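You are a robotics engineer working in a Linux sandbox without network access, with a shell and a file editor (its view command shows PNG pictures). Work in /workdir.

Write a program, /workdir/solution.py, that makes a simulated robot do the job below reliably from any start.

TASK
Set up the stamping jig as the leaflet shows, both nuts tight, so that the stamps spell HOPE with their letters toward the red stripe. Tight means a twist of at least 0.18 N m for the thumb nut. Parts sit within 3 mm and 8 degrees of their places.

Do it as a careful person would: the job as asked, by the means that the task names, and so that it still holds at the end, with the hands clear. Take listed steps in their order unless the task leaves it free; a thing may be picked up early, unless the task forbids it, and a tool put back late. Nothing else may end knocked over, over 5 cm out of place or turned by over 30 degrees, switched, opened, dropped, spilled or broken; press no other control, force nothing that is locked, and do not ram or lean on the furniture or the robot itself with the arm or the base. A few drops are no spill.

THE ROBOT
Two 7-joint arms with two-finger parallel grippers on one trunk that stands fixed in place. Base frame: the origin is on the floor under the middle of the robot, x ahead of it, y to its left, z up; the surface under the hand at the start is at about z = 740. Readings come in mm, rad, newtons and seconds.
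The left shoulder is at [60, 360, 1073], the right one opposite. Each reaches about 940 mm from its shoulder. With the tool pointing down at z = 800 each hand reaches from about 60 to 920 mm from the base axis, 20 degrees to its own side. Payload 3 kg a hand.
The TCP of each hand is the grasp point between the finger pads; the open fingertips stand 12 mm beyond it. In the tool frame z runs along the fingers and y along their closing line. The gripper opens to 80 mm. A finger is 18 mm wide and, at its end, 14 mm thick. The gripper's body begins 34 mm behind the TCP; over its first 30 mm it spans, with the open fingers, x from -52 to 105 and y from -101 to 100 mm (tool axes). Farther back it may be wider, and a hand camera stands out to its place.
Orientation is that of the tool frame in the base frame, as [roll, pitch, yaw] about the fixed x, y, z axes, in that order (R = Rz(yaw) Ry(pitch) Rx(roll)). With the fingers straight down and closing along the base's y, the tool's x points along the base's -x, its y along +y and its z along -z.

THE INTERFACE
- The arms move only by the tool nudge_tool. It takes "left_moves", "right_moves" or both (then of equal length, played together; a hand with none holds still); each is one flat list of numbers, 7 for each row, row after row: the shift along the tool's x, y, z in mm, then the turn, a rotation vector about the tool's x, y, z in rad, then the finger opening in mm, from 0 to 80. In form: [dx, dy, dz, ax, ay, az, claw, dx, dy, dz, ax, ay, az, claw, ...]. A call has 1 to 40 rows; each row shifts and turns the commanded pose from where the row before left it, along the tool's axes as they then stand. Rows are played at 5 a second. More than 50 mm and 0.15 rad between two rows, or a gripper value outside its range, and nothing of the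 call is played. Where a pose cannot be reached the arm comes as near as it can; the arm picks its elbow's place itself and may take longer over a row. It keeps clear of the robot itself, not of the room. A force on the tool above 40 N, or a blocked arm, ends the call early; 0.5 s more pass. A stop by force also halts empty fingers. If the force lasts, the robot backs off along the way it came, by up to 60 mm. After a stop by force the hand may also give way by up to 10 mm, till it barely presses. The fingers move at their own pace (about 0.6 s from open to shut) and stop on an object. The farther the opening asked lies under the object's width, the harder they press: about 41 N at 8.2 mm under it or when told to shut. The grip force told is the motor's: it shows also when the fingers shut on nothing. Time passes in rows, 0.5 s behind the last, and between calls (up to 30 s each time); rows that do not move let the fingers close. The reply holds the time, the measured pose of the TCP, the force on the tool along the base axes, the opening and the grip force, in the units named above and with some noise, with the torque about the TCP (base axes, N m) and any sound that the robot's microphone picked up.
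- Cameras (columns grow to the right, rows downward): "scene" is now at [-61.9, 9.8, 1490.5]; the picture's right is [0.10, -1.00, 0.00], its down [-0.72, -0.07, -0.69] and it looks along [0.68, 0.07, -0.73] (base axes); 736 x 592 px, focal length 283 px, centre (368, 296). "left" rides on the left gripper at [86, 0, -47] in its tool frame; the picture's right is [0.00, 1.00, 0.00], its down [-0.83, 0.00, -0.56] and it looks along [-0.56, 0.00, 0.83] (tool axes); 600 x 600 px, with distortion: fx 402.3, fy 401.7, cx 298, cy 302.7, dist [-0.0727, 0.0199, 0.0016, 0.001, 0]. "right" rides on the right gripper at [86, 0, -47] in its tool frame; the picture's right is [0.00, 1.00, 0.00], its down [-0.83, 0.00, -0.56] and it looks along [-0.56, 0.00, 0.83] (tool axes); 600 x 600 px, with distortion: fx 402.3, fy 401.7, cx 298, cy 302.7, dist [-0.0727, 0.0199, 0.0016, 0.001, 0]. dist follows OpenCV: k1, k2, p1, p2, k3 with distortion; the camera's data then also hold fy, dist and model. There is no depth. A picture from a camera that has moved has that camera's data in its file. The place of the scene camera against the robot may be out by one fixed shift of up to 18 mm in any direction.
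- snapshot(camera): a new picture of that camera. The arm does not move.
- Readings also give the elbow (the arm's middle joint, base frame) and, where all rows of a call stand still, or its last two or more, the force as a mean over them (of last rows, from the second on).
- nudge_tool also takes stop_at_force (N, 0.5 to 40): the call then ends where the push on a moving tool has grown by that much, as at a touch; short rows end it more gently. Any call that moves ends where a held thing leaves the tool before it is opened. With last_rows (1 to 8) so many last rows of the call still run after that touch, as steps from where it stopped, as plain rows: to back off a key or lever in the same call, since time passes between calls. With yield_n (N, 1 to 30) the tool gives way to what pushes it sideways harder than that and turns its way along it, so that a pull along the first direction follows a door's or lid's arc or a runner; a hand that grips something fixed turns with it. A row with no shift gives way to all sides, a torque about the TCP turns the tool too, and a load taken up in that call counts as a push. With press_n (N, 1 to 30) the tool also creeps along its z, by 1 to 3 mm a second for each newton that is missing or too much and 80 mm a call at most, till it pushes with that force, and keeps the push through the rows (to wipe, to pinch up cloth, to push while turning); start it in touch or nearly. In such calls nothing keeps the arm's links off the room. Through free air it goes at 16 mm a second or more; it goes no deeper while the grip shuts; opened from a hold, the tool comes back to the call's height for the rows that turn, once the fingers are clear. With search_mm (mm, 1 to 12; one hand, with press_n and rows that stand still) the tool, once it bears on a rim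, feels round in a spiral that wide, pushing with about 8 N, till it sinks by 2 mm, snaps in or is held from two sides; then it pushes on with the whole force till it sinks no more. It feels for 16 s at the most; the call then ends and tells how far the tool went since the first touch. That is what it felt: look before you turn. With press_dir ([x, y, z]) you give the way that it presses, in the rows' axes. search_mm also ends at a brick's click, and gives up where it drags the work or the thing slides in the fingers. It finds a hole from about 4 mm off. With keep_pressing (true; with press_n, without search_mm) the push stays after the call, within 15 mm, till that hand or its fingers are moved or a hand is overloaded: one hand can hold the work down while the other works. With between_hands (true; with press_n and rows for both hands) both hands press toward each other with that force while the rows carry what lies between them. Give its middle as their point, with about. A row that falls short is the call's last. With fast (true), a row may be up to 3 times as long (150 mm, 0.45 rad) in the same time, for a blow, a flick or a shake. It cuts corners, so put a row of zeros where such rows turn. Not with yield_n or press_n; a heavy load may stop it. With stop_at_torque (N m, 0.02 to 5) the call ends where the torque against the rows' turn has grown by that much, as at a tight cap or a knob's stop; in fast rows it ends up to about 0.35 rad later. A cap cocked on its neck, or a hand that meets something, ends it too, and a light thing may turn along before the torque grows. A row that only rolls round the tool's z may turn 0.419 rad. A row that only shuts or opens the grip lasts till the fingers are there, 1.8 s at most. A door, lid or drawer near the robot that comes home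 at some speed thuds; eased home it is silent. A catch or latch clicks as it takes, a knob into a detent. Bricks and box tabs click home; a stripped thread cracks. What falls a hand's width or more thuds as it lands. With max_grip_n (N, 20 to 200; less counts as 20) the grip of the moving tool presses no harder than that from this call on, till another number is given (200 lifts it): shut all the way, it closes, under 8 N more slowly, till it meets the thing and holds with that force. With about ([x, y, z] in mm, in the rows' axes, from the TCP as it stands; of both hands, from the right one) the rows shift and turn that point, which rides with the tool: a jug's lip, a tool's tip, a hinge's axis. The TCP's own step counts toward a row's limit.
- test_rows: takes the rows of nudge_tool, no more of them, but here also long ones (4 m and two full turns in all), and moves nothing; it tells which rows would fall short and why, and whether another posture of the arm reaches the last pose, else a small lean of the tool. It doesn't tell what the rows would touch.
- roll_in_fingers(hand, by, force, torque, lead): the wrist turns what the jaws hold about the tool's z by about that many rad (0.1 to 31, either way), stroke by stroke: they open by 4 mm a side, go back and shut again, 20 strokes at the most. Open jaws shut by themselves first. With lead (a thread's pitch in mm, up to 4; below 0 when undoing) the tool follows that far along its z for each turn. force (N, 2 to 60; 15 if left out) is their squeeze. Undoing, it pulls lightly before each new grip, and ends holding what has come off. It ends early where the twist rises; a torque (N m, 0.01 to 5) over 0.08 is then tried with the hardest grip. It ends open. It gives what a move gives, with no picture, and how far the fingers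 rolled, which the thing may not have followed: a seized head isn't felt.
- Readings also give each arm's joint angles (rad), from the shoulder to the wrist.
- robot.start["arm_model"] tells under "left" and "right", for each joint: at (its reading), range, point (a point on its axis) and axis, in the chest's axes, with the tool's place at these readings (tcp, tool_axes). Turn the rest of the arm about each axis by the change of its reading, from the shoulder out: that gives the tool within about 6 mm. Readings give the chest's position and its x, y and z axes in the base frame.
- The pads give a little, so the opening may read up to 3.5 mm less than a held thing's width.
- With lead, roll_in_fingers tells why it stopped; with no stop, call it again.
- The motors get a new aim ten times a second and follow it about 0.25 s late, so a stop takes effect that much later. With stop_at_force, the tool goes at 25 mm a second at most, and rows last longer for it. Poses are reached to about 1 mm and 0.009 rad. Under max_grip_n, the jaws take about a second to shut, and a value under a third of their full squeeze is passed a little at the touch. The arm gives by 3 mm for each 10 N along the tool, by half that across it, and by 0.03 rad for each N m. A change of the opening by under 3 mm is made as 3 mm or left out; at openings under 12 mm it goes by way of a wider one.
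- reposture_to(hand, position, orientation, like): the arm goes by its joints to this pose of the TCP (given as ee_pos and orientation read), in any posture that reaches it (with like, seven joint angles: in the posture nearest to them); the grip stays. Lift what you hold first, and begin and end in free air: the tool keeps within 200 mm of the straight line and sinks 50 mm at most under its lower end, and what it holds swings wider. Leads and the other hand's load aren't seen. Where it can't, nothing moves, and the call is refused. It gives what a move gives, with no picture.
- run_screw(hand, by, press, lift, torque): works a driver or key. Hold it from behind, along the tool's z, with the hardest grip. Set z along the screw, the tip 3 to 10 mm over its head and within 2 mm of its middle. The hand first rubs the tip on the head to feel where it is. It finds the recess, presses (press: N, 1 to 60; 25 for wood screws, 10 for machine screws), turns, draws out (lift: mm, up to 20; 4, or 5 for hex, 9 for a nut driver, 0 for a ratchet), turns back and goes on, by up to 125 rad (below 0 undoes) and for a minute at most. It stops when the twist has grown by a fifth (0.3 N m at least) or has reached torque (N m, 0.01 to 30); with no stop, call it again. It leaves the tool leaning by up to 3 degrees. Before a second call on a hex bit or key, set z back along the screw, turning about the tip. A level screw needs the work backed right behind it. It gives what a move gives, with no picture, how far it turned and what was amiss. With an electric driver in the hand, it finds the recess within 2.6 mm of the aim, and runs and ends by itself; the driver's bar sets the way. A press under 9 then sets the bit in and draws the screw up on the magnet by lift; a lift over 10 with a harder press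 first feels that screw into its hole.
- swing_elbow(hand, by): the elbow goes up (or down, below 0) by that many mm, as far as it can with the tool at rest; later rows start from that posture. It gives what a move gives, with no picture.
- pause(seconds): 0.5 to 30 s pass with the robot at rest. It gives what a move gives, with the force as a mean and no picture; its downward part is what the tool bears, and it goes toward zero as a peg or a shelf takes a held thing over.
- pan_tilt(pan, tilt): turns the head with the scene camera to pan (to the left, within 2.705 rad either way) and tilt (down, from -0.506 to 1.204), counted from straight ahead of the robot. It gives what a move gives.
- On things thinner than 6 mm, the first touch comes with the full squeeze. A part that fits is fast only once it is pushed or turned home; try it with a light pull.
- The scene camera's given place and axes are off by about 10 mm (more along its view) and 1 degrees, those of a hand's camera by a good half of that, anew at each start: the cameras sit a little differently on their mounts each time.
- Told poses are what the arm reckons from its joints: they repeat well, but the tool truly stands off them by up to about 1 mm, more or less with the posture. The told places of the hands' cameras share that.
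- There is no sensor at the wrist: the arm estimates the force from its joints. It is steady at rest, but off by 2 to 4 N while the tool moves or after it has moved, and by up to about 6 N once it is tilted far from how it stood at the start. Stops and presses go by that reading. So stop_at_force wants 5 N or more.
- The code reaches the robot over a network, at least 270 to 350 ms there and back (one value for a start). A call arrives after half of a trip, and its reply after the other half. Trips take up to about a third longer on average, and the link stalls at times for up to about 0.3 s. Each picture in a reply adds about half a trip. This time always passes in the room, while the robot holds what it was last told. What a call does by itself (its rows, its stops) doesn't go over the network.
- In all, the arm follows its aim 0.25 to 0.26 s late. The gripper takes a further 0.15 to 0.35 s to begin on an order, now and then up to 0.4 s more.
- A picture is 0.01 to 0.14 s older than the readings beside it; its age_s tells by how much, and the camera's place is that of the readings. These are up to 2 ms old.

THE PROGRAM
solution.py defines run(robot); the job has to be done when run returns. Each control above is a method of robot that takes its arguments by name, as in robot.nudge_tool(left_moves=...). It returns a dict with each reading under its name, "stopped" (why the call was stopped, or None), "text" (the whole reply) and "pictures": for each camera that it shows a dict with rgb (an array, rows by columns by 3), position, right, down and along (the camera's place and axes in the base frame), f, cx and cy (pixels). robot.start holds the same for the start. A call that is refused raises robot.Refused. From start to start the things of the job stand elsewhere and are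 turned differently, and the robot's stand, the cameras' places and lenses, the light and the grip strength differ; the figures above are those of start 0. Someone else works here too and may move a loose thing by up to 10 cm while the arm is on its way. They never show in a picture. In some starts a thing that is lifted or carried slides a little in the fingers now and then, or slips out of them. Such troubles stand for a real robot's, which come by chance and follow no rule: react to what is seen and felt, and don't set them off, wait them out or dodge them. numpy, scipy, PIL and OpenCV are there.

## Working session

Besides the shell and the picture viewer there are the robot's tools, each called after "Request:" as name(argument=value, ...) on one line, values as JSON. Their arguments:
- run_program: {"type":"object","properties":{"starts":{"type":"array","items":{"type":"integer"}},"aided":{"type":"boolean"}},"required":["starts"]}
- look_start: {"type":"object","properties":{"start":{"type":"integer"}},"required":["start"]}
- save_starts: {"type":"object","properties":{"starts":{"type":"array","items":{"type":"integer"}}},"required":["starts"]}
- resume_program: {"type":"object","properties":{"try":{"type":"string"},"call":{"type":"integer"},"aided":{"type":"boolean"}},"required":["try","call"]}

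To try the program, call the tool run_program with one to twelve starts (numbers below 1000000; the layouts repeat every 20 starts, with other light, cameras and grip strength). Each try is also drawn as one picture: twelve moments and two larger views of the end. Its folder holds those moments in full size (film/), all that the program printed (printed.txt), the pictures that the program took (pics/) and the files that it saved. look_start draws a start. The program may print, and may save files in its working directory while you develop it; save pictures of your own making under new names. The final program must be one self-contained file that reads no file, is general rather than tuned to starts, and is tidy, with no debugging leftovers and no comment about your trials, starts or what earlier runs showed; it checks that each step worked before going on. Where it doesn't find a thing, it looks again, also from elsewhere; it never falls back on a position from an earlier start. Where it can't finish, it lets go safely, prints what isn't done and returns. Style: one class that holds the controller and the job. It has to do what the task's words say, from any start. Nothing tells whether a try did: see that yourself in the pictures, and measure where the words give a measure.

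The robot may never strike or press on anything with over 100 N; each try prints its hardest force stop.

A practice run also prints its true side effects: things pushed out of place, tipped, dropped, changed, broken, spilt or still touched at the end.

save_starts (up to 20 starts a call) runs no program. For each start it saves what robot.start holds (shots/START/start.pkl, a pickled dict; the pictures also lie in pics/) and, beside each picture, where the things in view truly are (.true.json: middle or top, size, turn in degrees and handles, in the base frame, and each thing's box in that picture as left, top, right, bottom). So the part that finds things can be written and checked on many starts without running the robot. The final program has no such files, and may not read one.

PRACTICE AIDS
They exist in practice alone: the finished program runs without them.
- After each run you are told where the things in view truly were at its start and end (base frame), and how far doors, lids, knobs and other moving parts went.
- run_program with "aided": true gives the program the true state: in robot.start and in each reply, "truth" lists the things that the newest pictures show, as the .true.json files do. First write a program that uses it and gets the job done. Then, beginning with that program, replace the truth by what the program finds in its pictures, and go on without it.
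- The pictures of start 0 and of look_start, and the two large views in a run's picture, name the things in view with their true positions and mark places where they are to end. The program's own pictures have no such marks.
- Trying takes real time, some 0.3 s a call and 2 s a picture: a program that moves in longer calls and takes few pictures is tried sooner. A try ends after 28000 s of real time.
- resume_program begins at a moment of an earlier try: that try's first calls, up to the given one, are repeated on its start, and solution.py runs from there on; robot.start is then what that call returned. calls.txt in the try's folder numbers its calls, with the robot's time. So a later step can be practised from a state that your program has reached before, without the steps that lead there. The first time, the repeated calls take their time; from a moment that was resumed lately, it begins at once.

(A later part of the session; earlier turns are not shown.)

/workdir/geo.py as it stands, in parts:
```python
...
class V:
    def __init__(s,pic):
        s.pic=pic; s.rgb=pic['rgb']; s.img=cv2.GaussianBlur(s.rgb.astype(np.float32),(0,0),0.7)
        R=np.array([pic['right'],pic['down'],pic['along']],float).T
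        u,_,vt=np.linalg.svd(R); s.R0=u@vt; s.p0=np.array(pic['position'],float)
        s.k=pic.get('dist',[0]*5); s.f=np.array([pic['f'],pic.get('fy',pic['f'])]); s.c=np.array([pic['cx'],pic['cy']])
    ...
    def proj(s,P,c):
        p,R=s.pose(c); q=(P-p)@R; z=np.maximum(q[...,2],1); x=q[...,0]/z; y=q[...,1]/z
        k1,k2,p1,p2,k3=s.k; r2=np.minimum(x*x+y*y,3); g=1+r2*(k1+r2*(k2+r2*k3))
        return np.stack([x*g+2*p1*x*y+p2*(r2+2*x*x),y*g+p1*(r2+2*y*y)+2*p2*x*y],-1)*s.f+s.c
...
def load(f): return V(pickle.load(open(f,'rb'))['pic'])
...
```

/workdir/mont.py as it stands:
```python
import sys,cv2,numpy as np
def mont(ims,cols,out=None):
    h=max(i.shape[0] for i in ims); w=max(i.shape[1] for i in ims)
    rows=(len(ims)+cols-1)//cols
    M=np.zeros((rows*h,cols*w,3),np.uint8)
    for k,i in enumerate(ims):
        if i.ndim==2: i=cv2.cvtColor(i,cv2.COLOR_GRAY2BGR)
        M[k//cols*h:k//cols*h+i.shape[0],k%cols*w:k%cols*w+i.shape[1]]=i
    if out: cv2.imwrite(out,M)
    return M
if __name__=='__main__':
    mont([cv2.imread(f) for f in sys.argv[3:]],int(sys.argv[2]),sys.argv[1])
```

Request:
run_program(starts=[2,3,8,9,10,12,14,15,16,17,18,19], aided=true)

```text
start 2: the program ran to its end; ended at 106 s after 61 calls; force stops 0; side effects: none; picture: runs/009_start2/film.png
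truly, at the start (base frame, mm): brass name plate middle [612.0, 290.0, 760.0], turned -90.0 degrees; stamp guide middle [682.0, 290.0, 759.0], turned -90.0 degrees; blue letter stamp middle [702.0, -105.0, 785.0], turned -90.0 degrees; yellow letter stamp middle [702.0, -25.0, 785.0], turned -90.0 degrees; green letter stamp middle [702.0, -145.0, 785.0], turned -90.0 degrees; orange letter stamp middle [702.0, -65.0, 785.0], turned -90.0 degrees; thumb nut middle [627.0, -64.0, 756.0], turned -116.0 degrees; thumb nut middle [569.0, -41.0, 756.0], turned -123.0 degrees; stamping jig middle [637.0, 100.0, 777.0], turned -90.0 degrees; brown job board middle [667.0, 100.0, 755.0], turned -90.0 degrees; wax tin middle [612.0, -510.0, 748.0], turned -90.0 degrees; pendant box middle [522.0, -510.0, 749.0], turned -86.0 degrees
truly, at the end (base frame, mm): brass name plate middle [612.0, 290.0, 760.0], turned -90.0 degrees; stamp guide middle [682.0, 290.0, 759.0], turned -90.0 degrees; blue letter stamp middle [702.0, -105.0, 785.0], turned -90.0 degrees; yellow letter stamp middle [702.0, -25.0, 785.0], turned -90.0 degrees; green letter stamp middle [702.0, -145.0, 785.0], turned -90.0 degrees; orange letter stamp middle [702.0, -65.0, 785.0], turned -90.0 degrees; thumb nut middle [627.0, -64.0, 756.0], turned -116.0 degrees; thumb nut middle [569.0, -41.0, 756.0], turned -123.0 degrees; pendant box middle [522.0, -510.0, 749.0], turned -86.0 degrees; teal mailer left inner wall middle [432.0, -536.0, 741.0], turned to -0.0 degrees (shut 90.0, open 0.0); teal mailer left wall top middle [432.0, -565.0, 741.0], turned to -0.0 degrees (shut 90.0, open 0.0); teal mailer left outer wall middle [432.0, -595.0, 741.0], turned to -0.0 degrees (shut 90.0, open 0.0);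 wax tin middle [612.0, -510.0, 748.0], turned -90.0 degrees; teal mailer left front ear middle [356.0, -603.0, 741.0], turned to -0.0 degrees (shut 90.0, open 0.0); teal mailer left back ear middle [509.0, -603.0, 741.0], turned to 0.0 degrees (shut 90.0, open 0.0); teal mailer left lid wing middle [587.0, -614.0, 741.0], turned to 0.0 degrees (shut 90.0, open 0.0)
truly, parts that move: teal mailer left inner wall turns from 90 (shut) to 0 (open) degrees: -0 at the start, -0 to -0 on the way, -0 at the end; teal mailer left wall top turns from 90 (shut) to 0 (open) degrees: -0 at the start, -0 to -0 on the way, -0 at the end; teal mailer left outer wall turns from 90 (shut) to 0 (open) degrees: -0 at the start, -0 to -0 on the way, -0 at the end; teal mailer left front ear turns from 90 (shut) to 0 (open) degrees: -0 at the start, -0 to -0 on the way, -0 at the end; teal mailer left back ear turns from 90 (shut) to 0 (open) degrees: 0 at the start, 0 to 0 on the way, 0 at the end; teal mailer left lid wing turns from 90 (shut) to 0 (open) degrees: 0 at the start, 0 to 0 on the way, 0 at the end

start 3: the program ran to its end; ended at 106 s after 61 calls; force stops 0; side effects: none; picture: runs/009_start3/film.png
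truly, at the start (base frame, mm): brass name plate middle [612.0, 240.0, 760.0], turned -90.0 degrees; stamp guide middle [682.0, 240.0, 759.0], turned -90.0 degrees; blue letter stamp middle [702.0, -155.0, 785.0], turned -90.0 degrees; yellow letter stamp middle [702.0, -75.0, 785.0], turned -90.0 degrees; green letter stamp middle [702.0, -195.0, 785.0], turned -90.0 degrees; orange letter stamp middle [702.0, -115.0, 785.0], turned -90.0 degrees; thumb nut middle [560.0, 175.0, 756.0], turned -107.0 degrees; thumb nut middle [595.0, -137.0, 756.0], turned -144.0 degrees; stamping jig middle [637.0, 50.0, 777.0], turned -90.0 degrees; brown job board middle [667.0, 50.0, 755.0], turned -90.0 degrees
truly, at the end (base frame, mm): brass name plate middle [612.0, 240.0, 760.0], turned -90.0 degrees; stamp guide middle [682.0, 240.0, 759.0], turned -90.0 degrees; blue letter stamp middle [702.0, -155.0, 785.0], turned -90.0 degrees; yellow letter stamp middle [702.0, -75.0, 785.0], turned -90.0 degrees; green letter stamp middle [702.0, -195.0, 785.0], turned -90.0 degrees; orange letter stamp middle [702.0, -115.0, 785.0], turned -90.0 degrees; thumb nut middle [560.0, 175.0, 756.0], turned -107.0 degrees; thumb nut middle [595.0, -137.0, 756.0], turned -144.0 degrees; pendant box middle [522.0, -560.0, 749.0], turned -86.0 degrees; teal mailer left inner wall middle [432.0, -586.0, 741.0], turned to -0.0 degrees (shut 90.0, open 0.0); teal mailer left wall top middle [432.0, -615.0, 741.0], turned to -0.0 degrees (shut 90.0, open 0.0); wax tin middle [612.0, -560.0, 748.0], turned -90.0 degrees; teal mailer left outer wall middle [432.0, -645.0, 741.0], turned to -0.0 degrees (shut 90.0, open 0.0); teal mailer left front ear middle [356.0, -653.0, 741.0], turned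 to -0.0 degrees (shut 90.0, open 0.0); teal mailer left back ear middle [509.0, -653.0, 741.0], turned to 0.0 degrees (shut 90.0, open 0.0); teal mailer left lid wing middle [587.0, -664.0, 741.0], turned to 0.0 degrees (shut 90.0, open 0.0)
truly, parts that move: teal mailer left inner wall turns from 90 (shut) to 0 (open) degrees: -0 at the start, -0 to -0 on the way, -0 at the end; teal mailer left wall top turns from 90 (shut) to 0 (open) degrees: -0 at the start, -0 to -0 on the way, -0 at the end; teal mailer left outer wall turns from 90 (shut) to 0 (open) degrees: -0 at the start, -0 to -0 on the way, -0 at the end; teal mailer left front ear turns from 90 (shut) to 0 (open) degrees: -0 at the start, -0 to -0 on the way, -0 at the end; teal mailer left back ear turns from 90 (shut) to 0 (open) degrees: 0 at the start, 0 to 0 on the way, 0 at the end; teal mailer left lid wing turns from 90 (shut) to 0 (open) degrees: 0 at the start, 0 to 0 on the way, 0 at the end

start 8: the program ran to its end; ended at 109 s after 61 calls; force stops 0; side effects: none; picture: runs/009_start8/film.png
truly, at the start (base frame, mm): brass name plate middle [712.0, 240.0, 760.0], turned -90.0 degrees; stamp guide middle [782.0, 240.0, 759.0], turned -90.0 degrees; blue letter stamp middle [802.0, -155.0, 785.0], turned -90.0 degrees; yellow letter stamp middle [802.0, -75.0, 785.0], turned -90.0 degrees; green letter stamp middle [802.0, -195.0, 785.0], turned -90.0 degrees; orange letter stamp middle [802.0, -115.0, 785.0], turned -90.0 degrees; thumb nut middle [887.0, -140.0, 749.0], turned -21.0 degrees; thumb nut middle [665.0, 16.0, 756.0], turned -23.0 degrees; stamping jig middle [737.0, 50.0, 777.0], turned -90.0 degrees; brown job board middle [767.0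, 50.0, 755.0], turned -90.0 degrees
truly, at the end (base frame, mm): brass name plate middle [712.0, 240.0, 760.0], turned -90.0 degrees; stamp guide middle [782.0, 240.0, 759.0], turned -90.0 degrees; blue letter stamp middle [802.0, -155.0, 785.0], turned -90.0 degrees; yellow letter stamp middle [802.0, -75.0, 785.0], turned -90.0 degrees; green letter stamp middle [802.0, -195.0, 785.0], turned -90.0 degrees; orange letter stamp middle [802.0, -115.0, 785.0], turned -90.0 degrees; thumb nut middle [665.0, 16.0, 756.0], turned -23.0 degrees; teal mailer left inner wall middle [532.0, -586.0, 741.0], turned to -0.0 degrees (shut 90.0, open 0.0); teal mailer left wall top middle [532.0, -615.0, 741.0], turned to -0.0 degrees (shut 90.0, open 0.0); pendant box middle [622.0, -560.0, 749.0], turned -86.0 degrees; teal mailer left front ear middle [455.0, -653.0, 741.0], turned to -0.0 degrees (shut 90.0, open 0.0); teal mailer left outer wall middle [532.0, -645.0, 741.0], turned to -0.0 degrees (shut 90.0, open 0.0); teal mailer left back ear middle [609.0, -653.0, 741.0], turned to 0.0 degrees (shut 90.0, open 0.0); wax tin middle [712.0, -560.0, 748.0], turned -90.0 degrees
truly, parts that move: teal mailer left inner wall turns from 90 (shut) to 0 (open) degrees: -0 at the start, -0 to -0 on the way, -0 at the end; teal mailer left wall top turns from 90 (shut) to 0 (open) degrees: -0 at the start, -0 to -0 on the way, -0 at the end; teal mailer left front ear turns from 90 (shut) to 0 (open) degrees: -0 at the start, -0 to -0 on the way, -0 at the end; teal mailer left outer wall turns from 90 (shut) to 0 (open) degrees: -0 at the start, -0 to -0 on the way, -0 at the end; teal mailer left back ear turns from 90 (shut) to 0 (open) degrees: 0 at the start, 0 to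 0 on the way, 0 at the end

start 9: the program ran to its end; ended at 107 s after 61 calls; force stops 0; side effects: none; picture: runs/009_start9/film.png
truly, at the start (base frame, mm): brass name plate middle [662.0, 190.0, 760.0], turned -90.0 degrees; stamp guide middle [732.0, 190.0, 759.0], turned -90.0 degrees; blue letter stamp middle [752.0, -205.0, 785.0], turned -90.0 degrees; yellow letter stamp middle [752.0, -125.0, 785.0], turned -90.0 degrees; green letter stamp middle [752.0, -245.0, 785.0], turned -90.0 degrees; orange letter stamp middle [752.0, -165.0, 785.0], turned -90.0 degrees; thumb nut middle [619.0, 150.0, 756.0], turned 153.0 degrees; thumb nut middle [824.0, -192.0, 756.0], turned -160.0 degrees; stamping jig middle [687.0, 0.0, 777.0], turned -90.0 degrees; brown job board middle [717.0, 0.0, 755.0], turned -90.0 degrees; wax tin middle [662.0, -610.0, 748.0], turned -90.0 degrees; pendant box middle [572.0, -610.0, 749.0], turned -86.0 degrees
truly, at the end (base frame, mm): brass name plate middle [662.0, 190.0, 760.0], turned -90.0 degrees; stamp guide middle [732.0, 190.0, 759.0], turned -90.0 degrees; blue letter stamp middle [752.0, -205.0, 785.0], turned -90.0 degrees; yellow letter stamp middle [752.0, -125.0, 785.0], turned -90.0 degrees; green letter stamp middle [752.0, -245.0, 785.0], turned -90.0 degrees; orange letter stamp middle [752.0, -165.0, 785.0], turned -90.0 degrees; thumb nut middle [619.0, 150.0, 756.0], turned 153.0 degrees; thumb nut middle [824.0, -192.0, 756.0], turned -160.0 degrees; teal mailer left inner wall middle [482.0, -636.0, 741.0], turned to -0.0 degrees (shut 90.0, open 0.0); pendant box middle [572.0, -610.0, 749.0], turned -86.0 degrees; teal mailer left wall top middle [482.0,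 -665.0, 741.0], turned to -0.0 degrees (shut 90.0, open 0.0); teal mailer left outer wall middle [482.0, -695.0, 741.0], turned to -0.0 degrees (shut 90.0, open 0.0); teal mailer left front ear middle [406.0, -703.0, 741.0], turned to -0.0 degrees (shut 90.0, open 0.0); wax tin middle [662.0, -610.0, 748.0], turned -90.0 degrees
truly, parts that move: teal mailer left inner wall turns from 90 (shut) to 0 (open) degrees: -0 at the start, -0 to -0 on the way, -0 at the end; teal mailer left wall top turns from 90 (shut) to 0 (open) degrees: -0 at the start, -0 to -0 on the way, -0 at the end; teal mailer left outer wall turns from 90 (shut) to 0 (open) degrees: -0 at the start, -0 to -0 on the way, -0 at the end; teal mailer left front ear turns from 90 (shut) to 0 (open) degrees: -0 at the start, -0 to -0 on the way, -0 at the end

start 10: the program ran to its end; ended at 109 s after 61 calls; force stops 0; side effects: none; picture: runs/009_start10/film.png
truly, at the start (base frame, mm): brass name plate middle [662.0, 240.0, 760.0], turned -90.0 degrees; stamp guide middle [732.0, 240.0, 759.0], turned -90.0 degrees; blue letter stamp middle [752.0, -155.0, 785.0], turned -90.0 degrees; yellow letter stamp middle [752.0, -75.0, 785.0], turned -90.0 degrees; green letter stamp middle [752.0, -195.0, 785.0], turned -90.0 degrees; orange letter stamp middle [752.0, -115.0, 785.0], turned -90.0 degrees; thumb nut middle [837.0, -146.0, 749.0], turned 67.0 degrees; thumb nut middle [619.0, -23.0, 756.0], turned 146.0 degrees; stamping jig middle [687.0, 50.0, 777.0], turned -90.0 degrees; pendant box middle [572.0, -560.0, 749.0], turned -86.0 degrees; wax tin middle [662.0, -560.0, 748.0], turned -90.0 degrees; brown job board middle [717.0, 50.0, 755.0],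 turned -90.0 degrees; teal mailer left inner wall middle [482.0, -586.0, 741.0], turned to -0.0 degrees (shut 90.0, open 0.0); teal mailer left wall top middle [482.0, -615.0, 741.0], turned to -0.0 degrees (shut 90.0, open 0.0)
truly, at the end (base frame, mm): brass name plate middle [662.0, 240.0, 760.0], turned -90.0 degrees; stamp guide middle [732.0, 240.0, 759.0], turned -90.0 degrees; blue letter stamp middle [752.0, -155.0, 785.0], turned -90.0 degrees; yellow letter stamp middle [752.0, -75.0, 785.0], turned -90.0 degrees; green letter stamp middle [752.0, -195.0, 785.0], turned -90.0 degrees; orange letter stamp middle [752.0, -115.0, 785.0], turned -90.0 degrees; thumb nut middle [837.0, -146.0, 749.0], turned 67.0 degrees; thumb nut middle [619.0, -23.0, 756.0], turned 146.0 degrees; teal mailer left inner wall middle [482.0, -586.0, 741.0], turned to -0.0 degrees (shut 90.0, open 0.0); pendant box middle [572.0, -560.0, 749.0], turned -86.0 degrees; teal mailer left wall top middle [482.0, -615.0, 741.0], turned to -0.0 degrees (shut 90.0, open 0.0); teal mailer left outer wall middle [482.0, -645.0, 741.0], turned to -0.0 degrees (shut 90.0, open 0.0); teal mailer left front ear middle [405.0, -653.0, 741.0], turned to -0.0 degrees (shut 90.0, open 0.0); wax tin middle [662.0, -560.0, 748.0], turned -90.0 degrees; teal mailer left back ear middle [559.0, -653.0, 741.0], turned to 0.0 degrees (shut 90.0, open 0.0)
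truly, parts that move: teal mailer left inner wall turns from 90 (shut) to 0 (open) degrees: -0 at the start, -0 to -0 on the way, -0 at the end; teal mailer left wall top turns from 90 (shut) to 0 (open) degrees: -0 at the start, -0 to -0 on the way, -0 at the end; teal mailer left outer wall turns from 90 (shut) to 0 (open) degrees: -0 at the start, -0 to -0 on the way, -0 at the end; teal mailer left front ear turns from 90 (shut) to 0 (open) degrees: -0 at the start, -0 to -0 on the way, -0 at the end; teal mailer left back ear turns from 90 (shut) to 0 (open) degrees: 0 at the start, 0 to 0 on the way, 0 at the end

start 12: the program ran to its end; ended at 106 s after 61 calls; force stops 0; side effects: none; picture: runs/009_start12/film.png
truly, at the start (base frame, mm): brass name plate middle [662.0, 290.0, 760.0], turned -90.0 degrees; stamp guide middle [615.0, 169.0, 759.0], turned -88.0 degrees; blue letter stamp middle [752.0, -105.0, 785.0], turned -90.0 degrees; yellow letter stamp middle [752.0, -25.0, 785.0], turned -90.0 degrees; green letter stamp middle [752.0, -145.0, 785.0], turned -90.0 degrees; orange letter stamp middle [752.0, -65.0, 785.0], turned -90.0 degrees; thumb nut middle [838.0, -143.0, 749.0], turned -144.0 degrees; thumb nut middle [706.0, -155.0, 756.0], turned 28.0 degrees; stamping jig middle [687.0, 100.0, 777.0], turned -90.0 degrees; wax tin middle [662.0, -510.0, 748.0], turned -90.0 degrees; pendant box middle [572.0, -510.0, 749.0], turned -86.0 degrees; brown job board middle [717.0, 100.0, 755.0], turned -90.0 degrees; teal mailer left inner wall middle [482.0, -536.0, 741.0], turned to -0.0 degrees (shut 90.0, open 0.0)
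truly, at the end (base frame, mm): brass name plate middle [662.0, 290.0, 760.0], turned -90.0 degrees; stamp guide middle [615.0, 169.0, 759.0], turned -88.0 degrees; blue letter stamp middle [752.0, -105.0, 785.0], turned -90.0 degrees; yellow letter stamp middle [752.0, -25.0, 785.0], turned -90.0 degrees; green letter stamp middle [752.0, -145.0, 785.0], turned -90.0 degrees; orange letter stamp middle [752.0, -65.0, 785.0], turned -90.0 degrees; thumb nut middle [706.0, -155.0, 756.0], turned 28.0 degrees; teal mailer left inner wall middle [482.0, -536.0, 741.0], turned to -0.0 degrees (shut 90.0, open 0.0); pendant box middle [572.0, -510.0, 749.0], turned -86.0 degrees; teal mailer left wall top middle [482.0, -565.0, 741.0], turned to -0.0 degrees (shut 90.0, open 0.0); teal mailer left outer wall middle [482.0, -595.0, 741.0], turned to -0.0 degrees (shut 90.0, open 0.0); teal mailer left front ear middle [406.0, -603.0, 741.0], turned to -0.0 degrees (shut 90.0, open 0.0); teal mailer left back ear middle [559.0, -603.0, 741.0], turned to 0.0 degrees (shut 90.0, open 0.0); wax tin middle [662.0, -510.0, 748.0], turned -90.0 degrees; teal mailer left lid wing middle [637.0, -614.0, 741.0], turned to 0.0 degrees (shut 90.0, open 0.0); teal mailer front wall middle [405.0, -710.0, 741.0], turned to 0.0 degrees (shut 90.0, open 0.0)
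truly, parts that move: teal mailer left inner wall turns from 90 (shut) to 0 (open) degrees: -0 at the start, -0 to -0 on the way, -0 at the end; teal mailer left wall top turns from 90 (shut) to 0 (open) degrees: -0 at the start, -0 to -0 on the way, -0 at the end; teal mailer left outer wall turns from 90 (shut) to 0 (open) degrees: -0 at the start, -0 to -0 on the way, -0 at the end; teal mailer left front ear turns from 90 (shut) to 0 (open) degrees: -0 at the start, -0 to -0 on the way, -0 at the end; teal mailer left back ear turns from 90 (shut) to 0 (open) degrees: 0 at the start, 0 to 0 on the way, 0 at the end; teal mailer left lid wing turns from 90 (shut) to 0 (open) degrees: 0 at the start, 0 to 0 on the way, 0 at the end; teal mailer front wall turns from 90 (shut) to 0 (open) degrees: 0 at the start, 0 to 0 on the way, 0 at the end

start 14: the program ran to its end; ended at 110 s after 61 calls; force stops 0; side effects: none; picture: runs/009_start14/film.png
truly, at the start (base frame, mm): brass name plate middle [562.0, 290.0, 760.0], turned -90.0 degrees; stamp guide middle [632.0, 290.0, 759.0], turned -90.0 degrees; blue letter stamp middle [652.0, -105.0, 785.0], turned -90.0 degrees; yellow letter stamp middle [652.0, -25.0, 785.0], turned -90.0 degrees; green letter stamp middle [652.0, -145.0, 785.0], turned -90.0 degrees; orange letter stamp middle [652.0, -65.0, 785.0], turned -90.0 degrees; thumb nut middle [584.0, -95.0, 756.0], turned -94.0 degrees; thumb nut middle [537.0, -190.0, 749.0], turned -38.0 degrees; stamping jig middle [587.0, 100.0, 777.0], turned -90.0 degrees; brown job board middle [617.0, 100.0, 755.0], turned -90.0 degrees; wax tin middle [562.0, -510.0, 748.0], turned -90.0 degrees; pendant box middle [472.0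, -510.0, 749.0], turned -86.0 degrees; stamping jig leaflet middle [903.0, 91.0, 873.0], turned -94.0 degrees
truly, at the end (base frame, mm): brass name plate middle [562.0, 290.0, 760.0], turned -90.0 degrees; stamp guide middle [632.0, 290.0, 759.0], turned -90.0 degrees; blue letter stamp middle [652.0, -105.0, 785.0], turned -90.0 degrees; yellow letter stamp middle [652.0, -25.0, 785.0], turned -90.0 degrees; green letter stamp middle [652.0, -145.0, 785.0], turned -90.0 degrees; orange letter stamp middle [652.0, -65.0, 785.0], turned -90.0 degrees; thumb nut middle [584.0, -95.0, 756.0], turned -94.0 degrees; thumb nut middle [537.0, -190.0, 749.0], turned -38.0 degrees; pendant box middle [472.0, -510.0, 749.0], turned -86.0 degrees; teal mailer left inner wall middle [382.0, -536.0, 741.0], turned to -0.0 degrees (shut 90.0, open 0.0); wax tin middle [562.0, -510.0, 748.0], turned -90.0 degrees; teal mailer left wall top middle [382.0, -565.0, 741.0], turned to -0.0 degrees (shut 90.0, open 0.0); teal mailer left outer wall middle [382.0, -595.0, 741.0], turned to -0.0 degrees (shut 90.0, open 0.0); teal mailer left back ear middle [459.0, -603.0, 741.0], turned to 0.0 degrees (shut 90.0, open 0.0); teal mailer left front ear middle [306.0, -603.0, 741.0], turned to -0.0 degrees (shut 90.0, open 0.0); teal mailer left lid wing middle [537.0, -614.0, 741.0], turned to 0.0 degrees (shut 90.0, open 0.0)
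truly, parts that move: teal mailer left inner wall turns from 90 (shut) to 0 (open) degrees: -0 at the start, -0 to -0 on the way, -0 at the end; teal mailer left wall top turns from 90 (shut) to 0 (open) degrees: -0 at the start, -0 to -0 on the way, -0 at the end; teal mailer left outer wall turns from 90 (shut) to 0 (open) degrees: -0 at the start, -0 to -0 on the way, -0 at the end; teal mailer left back ear turns from 90 (shut) to 0 (open) degrees: 0 at the start, 0 to 0 on the way, 0 at the end; teal mailer left front ear turns from 90 (shut) to 0 (open) degrees: -0 at the start, -0 to -0 on the way, -0 at the end; teal mailer left lid wing turns from 90 (shut) to 0 (open) degrees: 0 at the start, 0 to 0 on the way, 0 at the end

start 15: the program ran to its end; ended at 107 s after 61 calls; force stops 0; side effects: none; picture: runs/009_start15/film.png
truly, at the start (base frame, mm): brass name plate middle [562.0, 290.0, 760.0], turned -90.0 degrees; stamp guide middle [632.0, 290.0, 759.0], turned -90.0 degrees; blue letter stamp middle [652.0, -105.0, 785.0], turned -90.0 degrees; yellow letter stamp middle [652.0, -25.0, 785.0], turned -90.0 degrees; green letter stamp middle [652.0, -145.0, 785.0], turned -90.0 degrees; orange letter stamp middle [652.0, -65.0, 785.0], turned -90.0 degrees; thumb nut middle [497.0, 80.0, 749.0], turned 6.0 degrees; thumb nut middle [611.0, -123.0, 756.0], turned -19.0 degrees; stamping jig middle [587.0, 100.0, 777.0], turned -90.0 degrees; brown job board middle [617.0, 100.0, 755.0], turned -90.0 degrees; stamping jig leaflet middle [865.0, 44.0, 873.0], turned -94.0 degrees
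truly, at the end (base frame, mm): brass name plate middle [562.0, 290.0, 760.0], turned -90.0 degrees; stamp guide middle [632.0, 290.0, 759.0], turned -90.0 degrees; blue letter stamp middle [652.0, -105.0, 785.0], turned -90.0 degrees; yellow letter stamp middle [652.0, -25.0, 785.0], turned -90.0 degrees; green letter stamp middle [652.0, -145.0, 785.0], turned -90.0 degrees; orange letter stamp middle [652.0, -65.0, 785.0], turned -90.0 degrees; thumb nut middle [497.0, 80.0, 749.0], turned 6.0 degrees; thumb nut middle [611.0, -123.0, 756.0], turned -19.0 degrees; pendant box middle [472.0, -510.0, 749.0], turned -86.0 degrees; teal mailer left inner wall middle [382.0, -536.0, 741.0], turned to -0.0 degrees (shut 90.0, open 0.0); wax tin middle [562.0, -510.0, 748.0], turned -90.0 degrees; teal mailer left wall top middle [382.0, -565.0, 741.0], turned to -0.0 degrees (shut 90.0, open 0.0); teal mailer left outer wall middle [382.0, -595.0, 741.0], turned to -0.0 degrees (shut 90.0, open 0.0); teal mailer left back ear middle [459.0, -603.0, 741.0], turned to 0.0 degrees (shut 90.0, open 0.0); teal mailer left front ear middle [306.0, -603.0, 741.0], turned to -0.0 degrees (shut 90.0, open 0.0); teal mailer left lid wing middle [537.0, -614.0, 741.0], turned to 0.0 degrees (shut 90.0, open 0.0)
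truly, parts that move: teal mailer left inner wall turns from 90 (shut) to 0 (open) degrees: -0 at the start, -0 to -0 on the way, -0 at the end; teal mailer left wall top turns from 90 (shut) to 0 (open) degrees: -0 at the start, -0 to -0 on the way, -0 at the end; teal mailer left outer wall turns from 90 (shut) to 0 (open) degrees: -0 at the start, -0 to -0 on the way, -0 at the end; teal mailer left back ear turns from 90 (shut) to 0 (open) degrees: 0 at the start, 0 to 0 on the way, 0 at the end; teal mailer left front ear turns from 90 (shut) to 0 (open) degrees: -0 at the start, -0 to -0 on the way, -0 at the end; teal mailer left lid wing turns from 90 (shut) to 0 (open) degrees: 0 at the start, 0 to 0 on the way, 0 at the end

start 16: the program ran to its end; ended at 103 s after 61 calls; force stops 0; side effects: none; picture: runs/009_start16/film.png
truly, at the start (base frame, mm): brass name plate middle [562.0, 290.0, 760.0], turned -90.0 degrees; stamp guide middle [631.0, 275.0, 759.0], turned 97.0 degrees; blue letter stamp middle [652.0, -105.0, 785.0], turned -90.0 degrees; yellow letter stamp middle [652.0, -25.0, 785.0], turned -90.0 degrees; green letter stamp middle [652.0, -145.0, 785.0], turned -90.0 degrees; orange letter stamp middle [652.0, -65.0, 785.0], turned -90.0 degrees; thumb nut middle [697.0, -53.0, 756.0], turned -145.0 degrees; thumb nut middle [498.0, -105.0, 750.0], turned -105.0 degrees; stamping jig middle [587.0, 100.0, 777.0], turned -90.0 degrees; brown job board middle [617.0, 100.0, 755.0], turned -90.0 degrees; wax tin middle [562.0, -510.0, 748.0], turned -90.0 degrees; pendant box middle [472.0, -510.0, 749.0], turned -86.0 degrees
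truly, at the end (base frame, mm): brass name plate middle [562.0, 290.0, 760.0], turned -90.0 degrees; stamp guide middle [631.0, 275.0, 759.0], turned 97.0 degrees; blue letter stamp middle [652.0, -105.0, 785.0], turned -90.0 degrees; yellow letter stamp middle [652.0, -25.0, 785.0], turned -90.0 degrees; green letter stamp middle [652.0, -145.0, 785.0], turned -90.0 degrees; orange letter stamp middle [652.0, -65.0, 785.0], turned -90.0 degrees; thumb nut middle [697.0, -53.0, 756.0], turned -145.0 degrees; thumb nut middle [498.0, -105.0, 750.0], turned -105.0 degrees; pendant box middle [472.0, -510.0, 749.0], turned -86.0 degrees; teal mailer left inner wall middle [382.0, -536.0, 741.0], turned to -0.0 degrees (shut 90.0, open 0.0); wax tin middle [562.0, -510.0, 748.0], turned -90.0 degrees; teal mailer left wall top middle [382.0, -565.0, 741.0], turned to -0.0 degrees (shut 90.0, open 0.0); teal mailer left outer wall middle [382.0, -595.0, 741.0], turned to -0.0 degrees (shut 90.0, open 0.0); teal mailer left back ear middle [459.0, -603.0, 741.0], turned to 0.0 degrees (shut 90.0, open 0.0); teal mailer left front ear middle [306.0, -603.0, 741.0], turned to -0.0 degrees (shut 90.0, open 0.0); teal mailer left lid wing middle [537.0, -614.0, 741.0], turned to 0.0 degrees (shut 90.0, open 0.0)
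truly, parts that move: teal mailer left inner wall turns from 90 (shut) to 0 (open) degrees: -0 at the start, -0 to -0 on the way, -0 at the end; teal mailer left wall top turns from 90 (shut) to 0 (open) degrees: -0 at the start, -0 to -0 on the way, -0 at the end; teal mailer left outer wall turns from 90 (shut) to 0 (open) degrees: -0 at the start, -0 to -0 on the way, -0 at the end; teal mailer left back ear turns from 90 (shut) to 0 (open) degrees: 0 at the start, 0 to 0 on the way, 0 at the end; teal mailer left front ear turns from 90 (shut) to 0 (open) degrees: -0 at the start, -0 to -0 on the way, -0 at the end; teal mailer left lid wing turns from 90 (shut) to 0 (open) degrees: 0 at the start, 0 to 0 on the way, 0 at the end

start 17: the program ran to its end; ended at 104 s after 61 calls; force stops 0; side effects: none; picture: runs/009_start17/film.png
truly, at the start (base frame, mm): brass name plate middle [562.0, 140.0, 760.0], turned -90.0 degrees; stamp guide middle [632.0, 140.0, 759.0], turned -90.0 degrees; blue letter stamp middle [652.0, -255.0, 785.0], turned -90.0 degrees; yellow letter stamp middle [652.0, -175.0, 785.0], turned -90.0 degrees; green letter stamp middle [652.0, -295.0, 785.0], turned -90.0 degrees; orange letter stamp middle [652.0, -215.0, 785.0], turned -90.0 degrees; thumb nut middle [619.0, -251.0, 756.0], turned 6.0 degrees; thumb nut middle [546.0, -326.0, 756.0], turned 55.0 degrees; stamping jig middle [587.0, -50.0, 777.0], turned -90.0 degrees; wax tin middle [562.0, -660.0, 748.0], turned -90.0 degrees; brown job board middle [617.0, -50.0, 755.0], turned -90.0 degrees; pendant box middle [472.0, -660.0, 749.0], turned -86.0 degrees; teal mailer left inner wall middle [382.0, -686.0, 741.0], turned to -0.0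 degrees (shut 90.0, open 0.0); teal mailer left wall top middle [382.0, -715.0, 741.0], turned to -0.0 degrees (shut 90.0, open 0.0); teal mailer left back ear middle [459.0, -753.0, 741.0], turned to 0.0 degrees (shut 90.0, open 0.0); teal mailer left lid wing middle [537.0, -764.0, 741.0], turned to 0.0 degrees (shut 90.0, open 0.0)
truly, at the end (base frame, mm): brass name plate middle [562.0, 140.0, 760.0], turned -90.0 degrees; stamp guide middle [632.0, 140.0, 759.0], turned -90.0 degrees; blue letter stamp middle [652.0, -255.0, 785.0], turned -90.0 degrees; yellow letter stamp middle [652.0, -175.0, 785.0], turned -90.0 degrees; green letter stamp middle [652.0, -295.0, 785.0], turned -90.0 degrees; orange letter stamp middle [652.0, -215.0, 785.0], turned -90.0 degrees; thumb nut middle [619.0, -251.0, 756.0], turned 6.0 degrees; thumb nut middle [546.0, -326.0, 756.0], turned 55.0 degrees; pendant box middle [472.0, -660.0, 749.0], turned -86.0 degrees; wax tin middle [562.0, -660.0, 748.0], turned -90.0 degrees; teal mailer left inner wall middle [382.0, -686.0, 741.0], turned to -0.0 degrees (shut 90.0, open 0.0)
truly, parts that move: teal mailer left inner wall turns from 90 (shut) to 0 (open) degrees: -0 at the start, -0 to -0 on the way, -0 at the end; teal mailer left wall top turns from 90 (shut) to 0 (open) degrees: -0 at the start, -0 to -0 on the way, -0 at the end; teal mailer left back ear turns from 90 (shut) to 0 (open) degrees: 0 at the start, 0 to 0 on the way, 0 at the end; teal mailer left lid wing turns from 90 (shut) to 0 (open) degrees: 0 at the start, 0 to 0 on the way, 0 at the end; teal mailer left outer wall turns from 90 (shut) to 0 (open) degrees: -0 at the start, -0 to -0 on the way, -0 at the end

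start 18: the program ran to its end; ended at 109 s after 61 calls; force stops 0; side effects: none; picture: runs/009_start18/film.png
truly, at the start (base frame, mm): brass name plate middle [712.0, 140.0, 760.0], turned -90.0 degrees; stamp guide middle [782.0, 140.0, 759.0], turned -90.0 degrees; blue letter stamp middle [802.0, -255.0, 785.0], turned -90.0 degrees; yellow letter stamp middle [802.0, -175.0, 785.0], turned -90.0 degrees; green letter stamp middle [802.0, -295.0, 785.0], turned -90.0 degrees; orange letter stamp middle [802.0, -215.0, 785.0], turned -90.0 degrees; thumb nut middle [663.0, -307.0, 756.0], turned -117.0 degrees; thumb nut middle [868.0, -303.0, 756.0], turned 98.0 degrees; stamping jig middle [737.0, -50.0, 777.0], turned -90.0 degrees; brown job board middle [767.0, -50.0, 755.0], turned -90.0 degrees; pendant box middle [622.0, -660.0, 749.0], turned -86.0 degrees
truly, at the end (base frame, mm): brass name plate middle [712.0, 140.0, 760.0], turned -90.0 degrees; stamp guide middle [782.0, 140.0, 759.0], turned -90.0 degrees; blue letter stamp middle [802.0, -255.0, 785.0], turned -90.0 degrees; yellow letter stamp middle [802.0, -175.0, 785.0], turned -90.0 degrees; green letter stamp middle [802.0, -295.0, 785.0], turned -90.0 degrees; orange letter stamp middle [802.0, -215.0, 785.0], turned -90.0 degrees; thumb nut middle [663.0, -307.0, 756.0], turned -117.0 degrees; thumb nut middle [868.0, -303.0, 756.0], turned 98.0 degrees; teal mailer left inner wall middle [532.0, -686.0, 741.0], turned to -0.0 degrees (shut 90.0, open 0.0); pendant box middle [622.0, -660.0, 749.0], turned -86.0 degrees
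truly, parts that move: teal mailer left inner wall turns from 90 (shut) to 0 (open) degrees: -0 at the start, -0 to -0 on the way, -0 at the end; teal mailer left wall top turns from 90 (shut) to 0 (open) degrees: -0 at the start, -0 to -0 on the way, -0 at the end

start 19: the program ran to its end; ended at 106 s after 61 calls; force stops 0; side effects: none; picture: runs/009_start19/film.png
truly, at the start (base frame, mm): brass name plate middle [562.0, 190.0, 760.0], turned -90.0 degrees; stamp guide middle [632.0, 190.0, 759.0], turned -90.0 degrees; blue letter stamp middle [652.0, -205.0, 785.0], turned -90.0 degrees; yellow letter stamp middle [652.0, -125.0, 785.0], turned -90.0 degrees; green letter stamp middle [652.0, -245.0, 785.0], turned -90.0 degrees; orange letter stamp middle [652.0, -165.0, 785.0], turned -90.0 degrees; thumb nut middle [569.0, -243.0, 756.0], turned 177.0 degrees; thumb nut middle [496.0, -235.0, 750.0], turned 87.0 degrees; stamping jig leaflet middle [884.0, 54.0, 873.0], turned -85.0 degrees; stamping jig middle [587.0, 0.0, 777.0], turned -90.0 degrees; brown job board middle [617.0, 0.0, 755.0], turned -90.0 degrees
truly, at the end (base frame, mm): brass name plate middle [562.0, 190.0, 760.0], turned -90.0 degrees; stamp guide middle [632.0, 190.0, 759.0], turned -90.0 degrees; blue letter stamp middle [652.0, -205.0, 785.0], turned -90.0 degrees; yellow letter stamp middle [652.0, -125.0, 785.0], turned -90.0 degrees; green letter stamp middle [652.0, -245.0, 785.0], turned -90.0 degrees; orange letter stamp middle [652.0, -165.0, 785.0], turned -90.0 degrees; thumb nut middle [569.0, -243.0, 756.0], turned 177.0 degrees; thumb nut middle [496.0, -235.0, 750.0], turned 87.0 degrees; pendant box middle [472.0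, -610.0, 749.0], turned -86.0 degrees; wax tin middle [562.0, -610.0, 748.0], turned -90.0 degrees; teal mailer left inner wall middle [382.0, -636.0, 741.0], turned to -0.0 degrees (shut 90.0, open 0.0); teal mailer left wall top middle [382.0, -665.0, 741.0], turned to -0.0 degrees (shut 90.0, open 0.0); teal mailer left outer wall middle [382.0, -695.0, 741.0], turned to -0.0 degrees (shut 90.0, open 0.0); teal mailer left back ear middle [459.0, -703.0, 741.0], turned to 0.0 degrees (shut 90.0, open 0.0)
truly, parts that move: teal mailer left inner wall turns from 90 (shut) to 0 (open) degrees: -0 at the start, -0 to -0 on the way, -0 at the end; teal mailer left wall top turns from 90 (shut) to 0 (open) degrees: -0 at the start, -0 to -0 on the way, -0 at the end; teal mailer left outer wall turns from 90 (shut) to 0 (open) degrees: -0 at the start, -0 to -0 on the way, -0 at the end; teal mailer left back ear turns from 90 (shut) to 0 (open) degrees: 0 at the start, 0 to 0 on the way, 0 at the end; teal mailer left front ear turns from 90 (shut) to 0 (open) degrees: -0 at the start, -0 to -0 on the way, -0 at the end
```

```bash
cd /workdir; python - <<'E'
import pickle,glob,cv2,numpy as np
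from mont import mont
ims=[]
for d in sorted(glob.glob('runs/00[89]_*'),key=lambda s:int(s.split('start')[1])):
    r=pickle.load(open(d+'/right_sur1.pkl','rb')); im=cv2.resize(np.ascontiguousarray(r['pic']['rgb'][::-1,::-1,::-1]),(450,450),interpolation=cv2.INTER_AREA); cv2.putText(im,d.split('start')[1],(5,440),0,.8,(0,255,0),2); ims.append(im)
mont(ims,4,'v/a.png')
E
```

```text
(no output)
```

View /workdir/v/a.png

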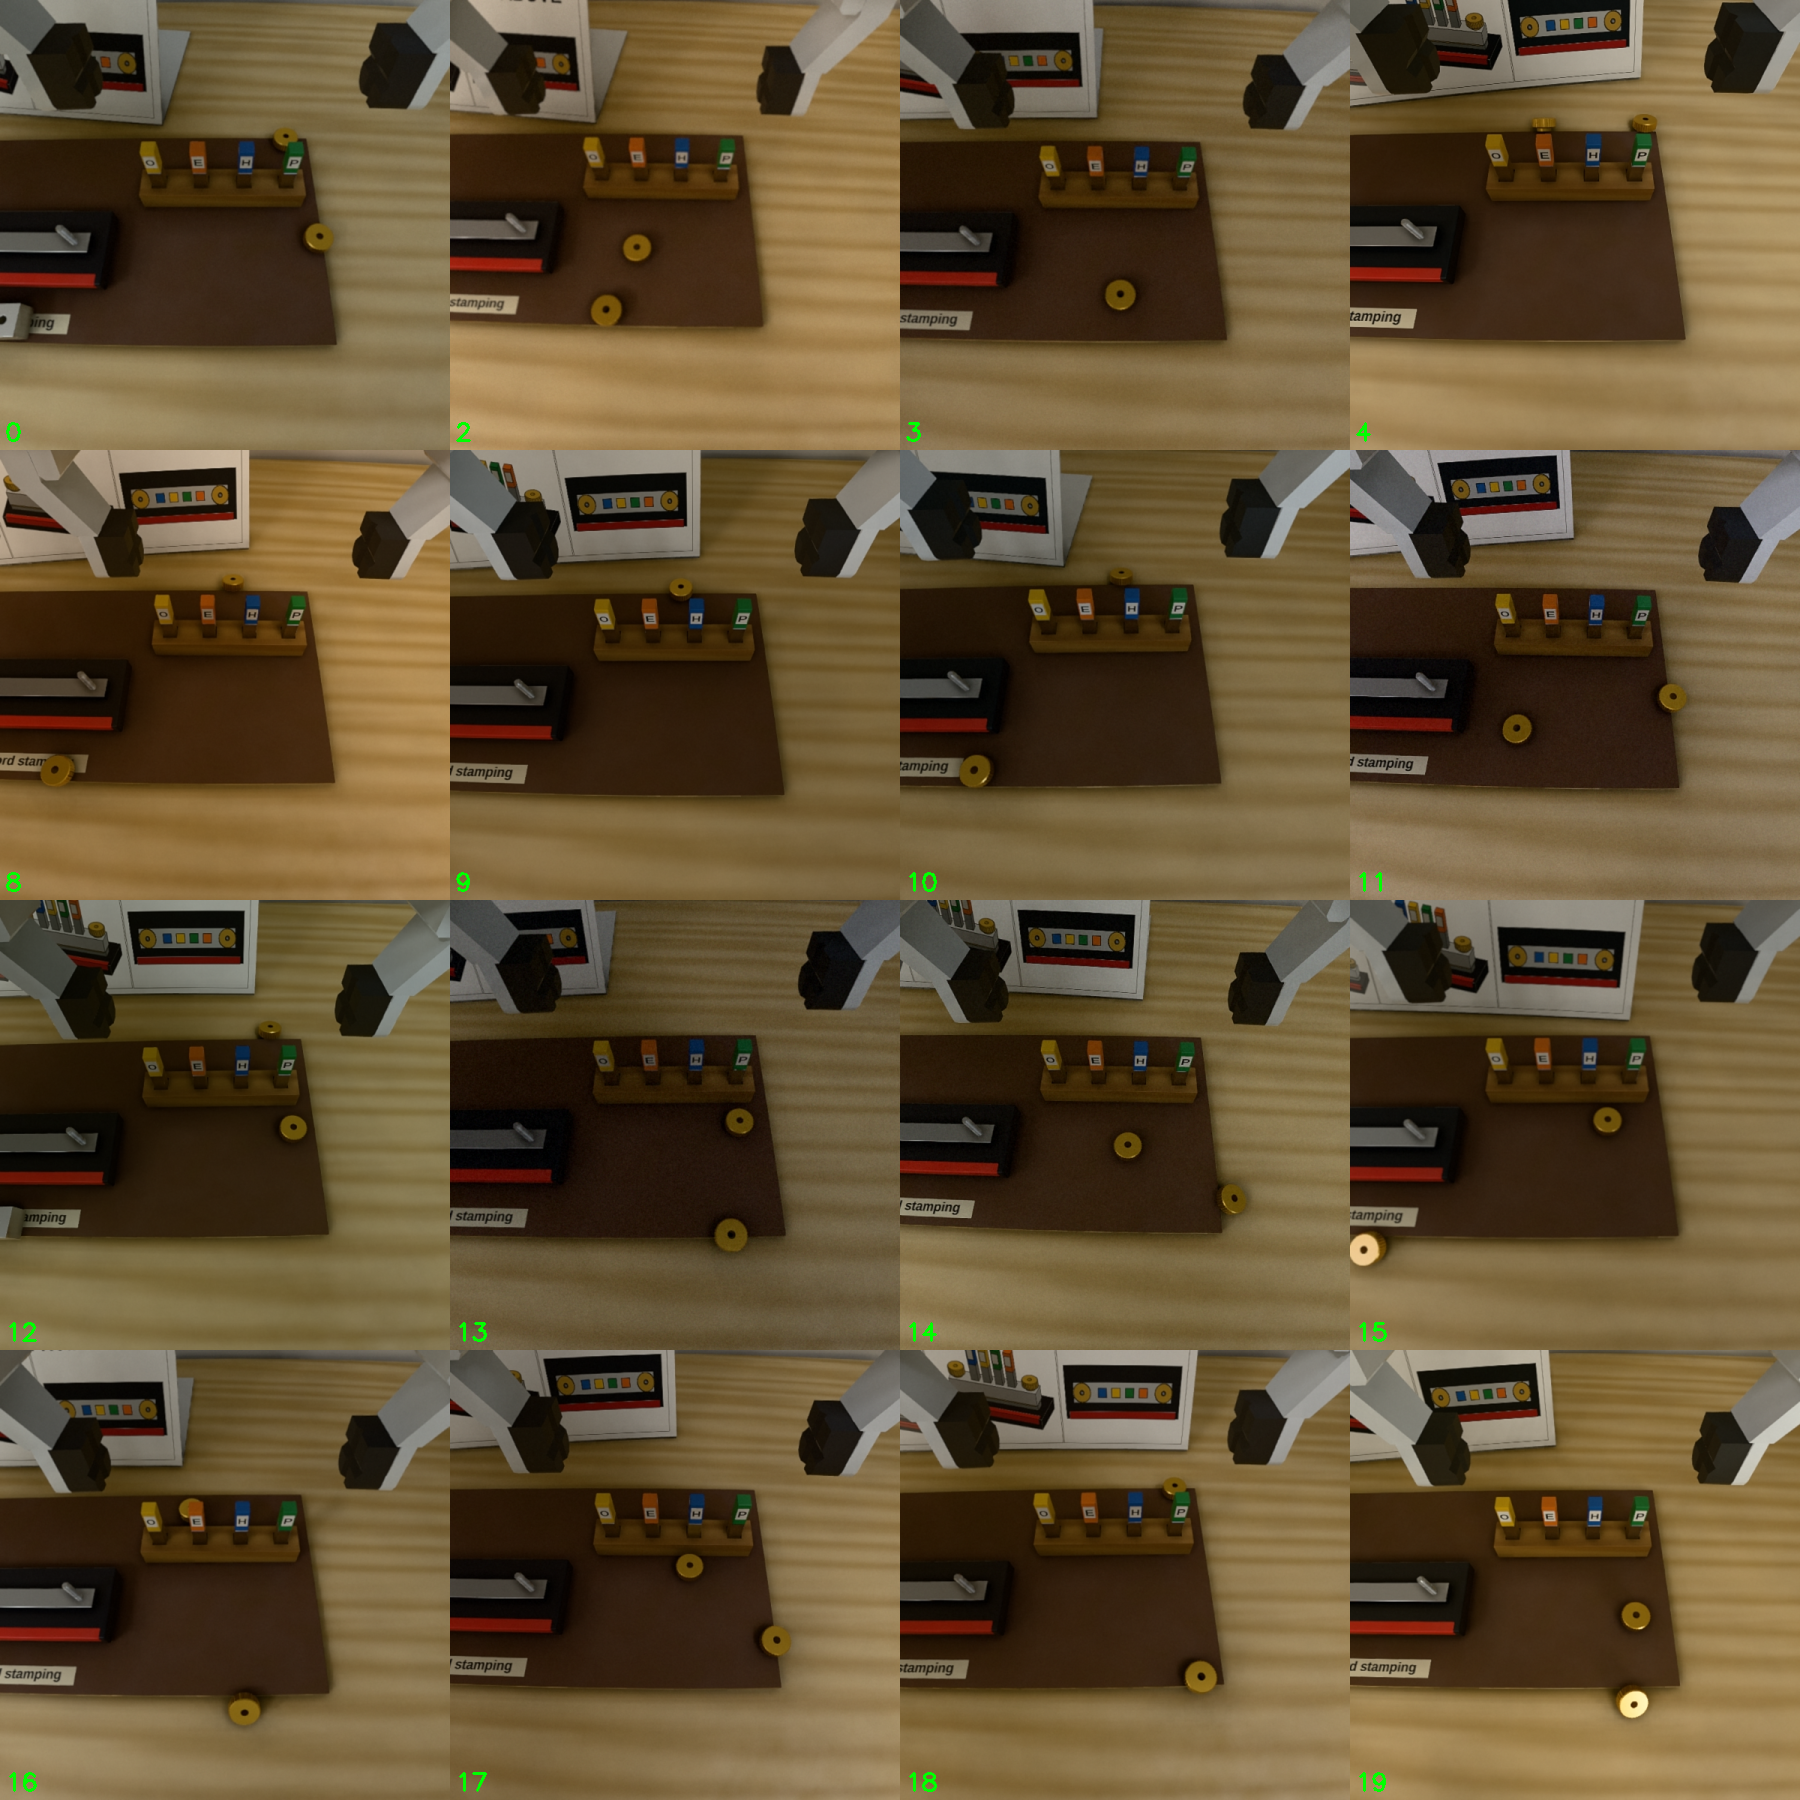

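```bash
cd /workdir; cat > data.py <<'E'
import pickle,glob,cv2,numpy as np,os
from mont import mont
DIRS={int(d.split('start')[1]):d for d in glob.glob('/workdir/runs/00[89]_*')}
def rec(s,name): return pickle.load(open(f'{DIRS[s]}/{name}.pkl','rb'))
def names(s,pat): return sorted(os.path.basename(f)[:-4] for f in glob.glob(f'{DIRS[s]}/{pat}.pkl'))
def truth(s):
    out=[]
    for n in names(s,'*'):
        for t in rec(s,n)['truth']:
            if not any(t['name']==o['name'] and np.linalg.norm(np.array(t['centre'])-o['centre'])<3 for o in out): out.append(t)
    return out
E
python - <<'E'
from data import *
from geo import V
np.set_printoptions(suppress=True,precision=1,linewidth=200)
ims=[]
for s in sorted(DIRS):
    o=[]
    for h in ('left','right'):
        r=rec(s,h+'_cal0'); T=r['tool']; p=r['pic']
        o+=[(p['position']-T[:3,3])@T[:3,:3], (p['along']@T[:3,:3]).round(2).tolist(), p['f']]
    tr=truth(s); B=[t for t in tr if 'board' in t['name']][0]['centre']
    print(s,*o,[(t['centre'][0]-B[0],t['centre'][1]-B[1],t['yaw']) for t in tr if 'jig leaf' in t['name']])
    for n in names(s,'*nut*'):
        r=rec(s,n); v=V(r['pic']); 
        c=min((v.proj(np.array(t['centre'],float),np.zeros(6)) for t in tr if 'nut' in t['name']),key=lambda c:np.linalg.norm(c-300))
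        im=cv2.getRectSubPix(r['pic']['rgb'],(150,150),tuple(map(float,c)))[::-1,::-1,::-1].copy(); cv2.putText(im,f'{s}{n[-2:]}',(2,12),0,.4,(0,255,0)); ims.append(im)
mont(ims,12,'v/a.png')
E
```

```text
0 [ 86.4   0.1 -47.1] [-0.56, -0.0, 0.83] 402.3 [ 85.    0.  -46.9] [-0.56, -0.0, 0.83] 402.3 [(254.0, 85.0, -97.0)]
2 [ 85.5  -0.3 -47. ] [-0.56, 0.0, 0.83] 402.3 [ 85.9  -0.5 -46.8] [-0.56, -0.0, 0.83] 402.3 [(252.0, 98.0, -97.0)]
3 [ 86.4   0.2 -47. ] [-0.56, -0.0, 0.83] 402.3 [ 85.1   0.5 -47.1] [-0.56, -0.0, 0.83] 402.3 [(247.0, 53.0, -90.0)]
4 [ 86.2   0.3 -47.2] [-0.56, 0.0, 0.83] 402.3 [ 84.7  -0.2 -47. ] [-0.56, -0.0, 0.83] 402.3 [(275.0, -52.0, -83.0)]
8 [ 86.2   0.1 -47. ] [-0.56, -0.0, 0.83] 402.3 [ 85.8   0.4 -46.8] [-0.56, -0.0, 0.83] 402.3 [(266.0, 5.0, -85.0)]
9 [ 86.3  -0.1 -47.2] [-0.56, 0.0, 0.83] 402.3 [ 85.4   0.1 -46.9] [-0.56, -0.0, 0.83] 402.3 [(261.0, -2.0, -87.0)]
10 [ 84.8   0.  -47.5] [-0.56, 0.0, 0.83] 402.3 [ 85.8  -0.7 -46.9] [-0.56, 0.0, 0.83] 402.3 [(269.0, 68.0, -98.0)]
11 [ 86.    0.3 -46.8] [-0.56, -0.0, 0.83] 402.3 [ 85.9   0.2 -46.5] [-0.56, -0.0, 0.83] 402.3 [(272.0, 37.0, -84.0)]
12 [ 85.5   0.  -46.9] [-0.56, -0.0, 0.83] 402.3 [ 86.2   0.  -46.8] [-0.56, -0.0, 0.83] 402.3 [(291.0, -21.0, -91.0)]
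13 [ 85.6  -0.1 -46.9] [-0.56, -0.0, 0.83] 402.3 [ 86.6  -0.  -46.7] [-0.56, -0.0, 0.83] 402.3 [(277.0, 115.0, -89.0)]
14 [ 85.6   0.  -47. ] [-0.56, -0.0, 0.83] 402.3 [ 85.9  -0.1 -47.2] [-0.56, 0.0, 0.83] 402.3 [(286.0, -9.0, -94.0)]
15 [ 85.4  -0.5 -47.4] [-0.56, 0.0, 0.83] 402.3 [ 85.9   0.3 -47.1] [-0.56, 0.0, 0.83] 402.3 [(248.0, -56.0, -94.0)]
16 [ 85.9   0.  -47. ] [-0.56, -0.0, 0.83] 402.3 [ 85.4  -0.1 -46.9] [-0.56, -0.0, 0.83] 402.3 [(263.0, 71.0, -92.0)]
17 [ 85.3  -0.2 -47.1] [-0.56, 0.0, 0.83] 402.3 [ 86.   -0.2 -47. ] [-0.56, 0.0, 0.83] 402.3 [(285.0, 29.0, -86.0)]
18 [ 85.6  -0.1 -47. ] [-0.56, -0.0, 0.83] 402.3 [ 85.9  -0.1 -46.9] [-0.56, 0.0, 0.83] 402.3 [(279.0, -71.0, -91.0)]
19 [ 85.7   0.1 -47. ] [-0.56, -0.0, 0.83] 402.3 [ 85.9   0.3 -46.8] [-0.56, -0.0, 0.83] 402.3 [(267.0, 54.0, -85.0)]
```

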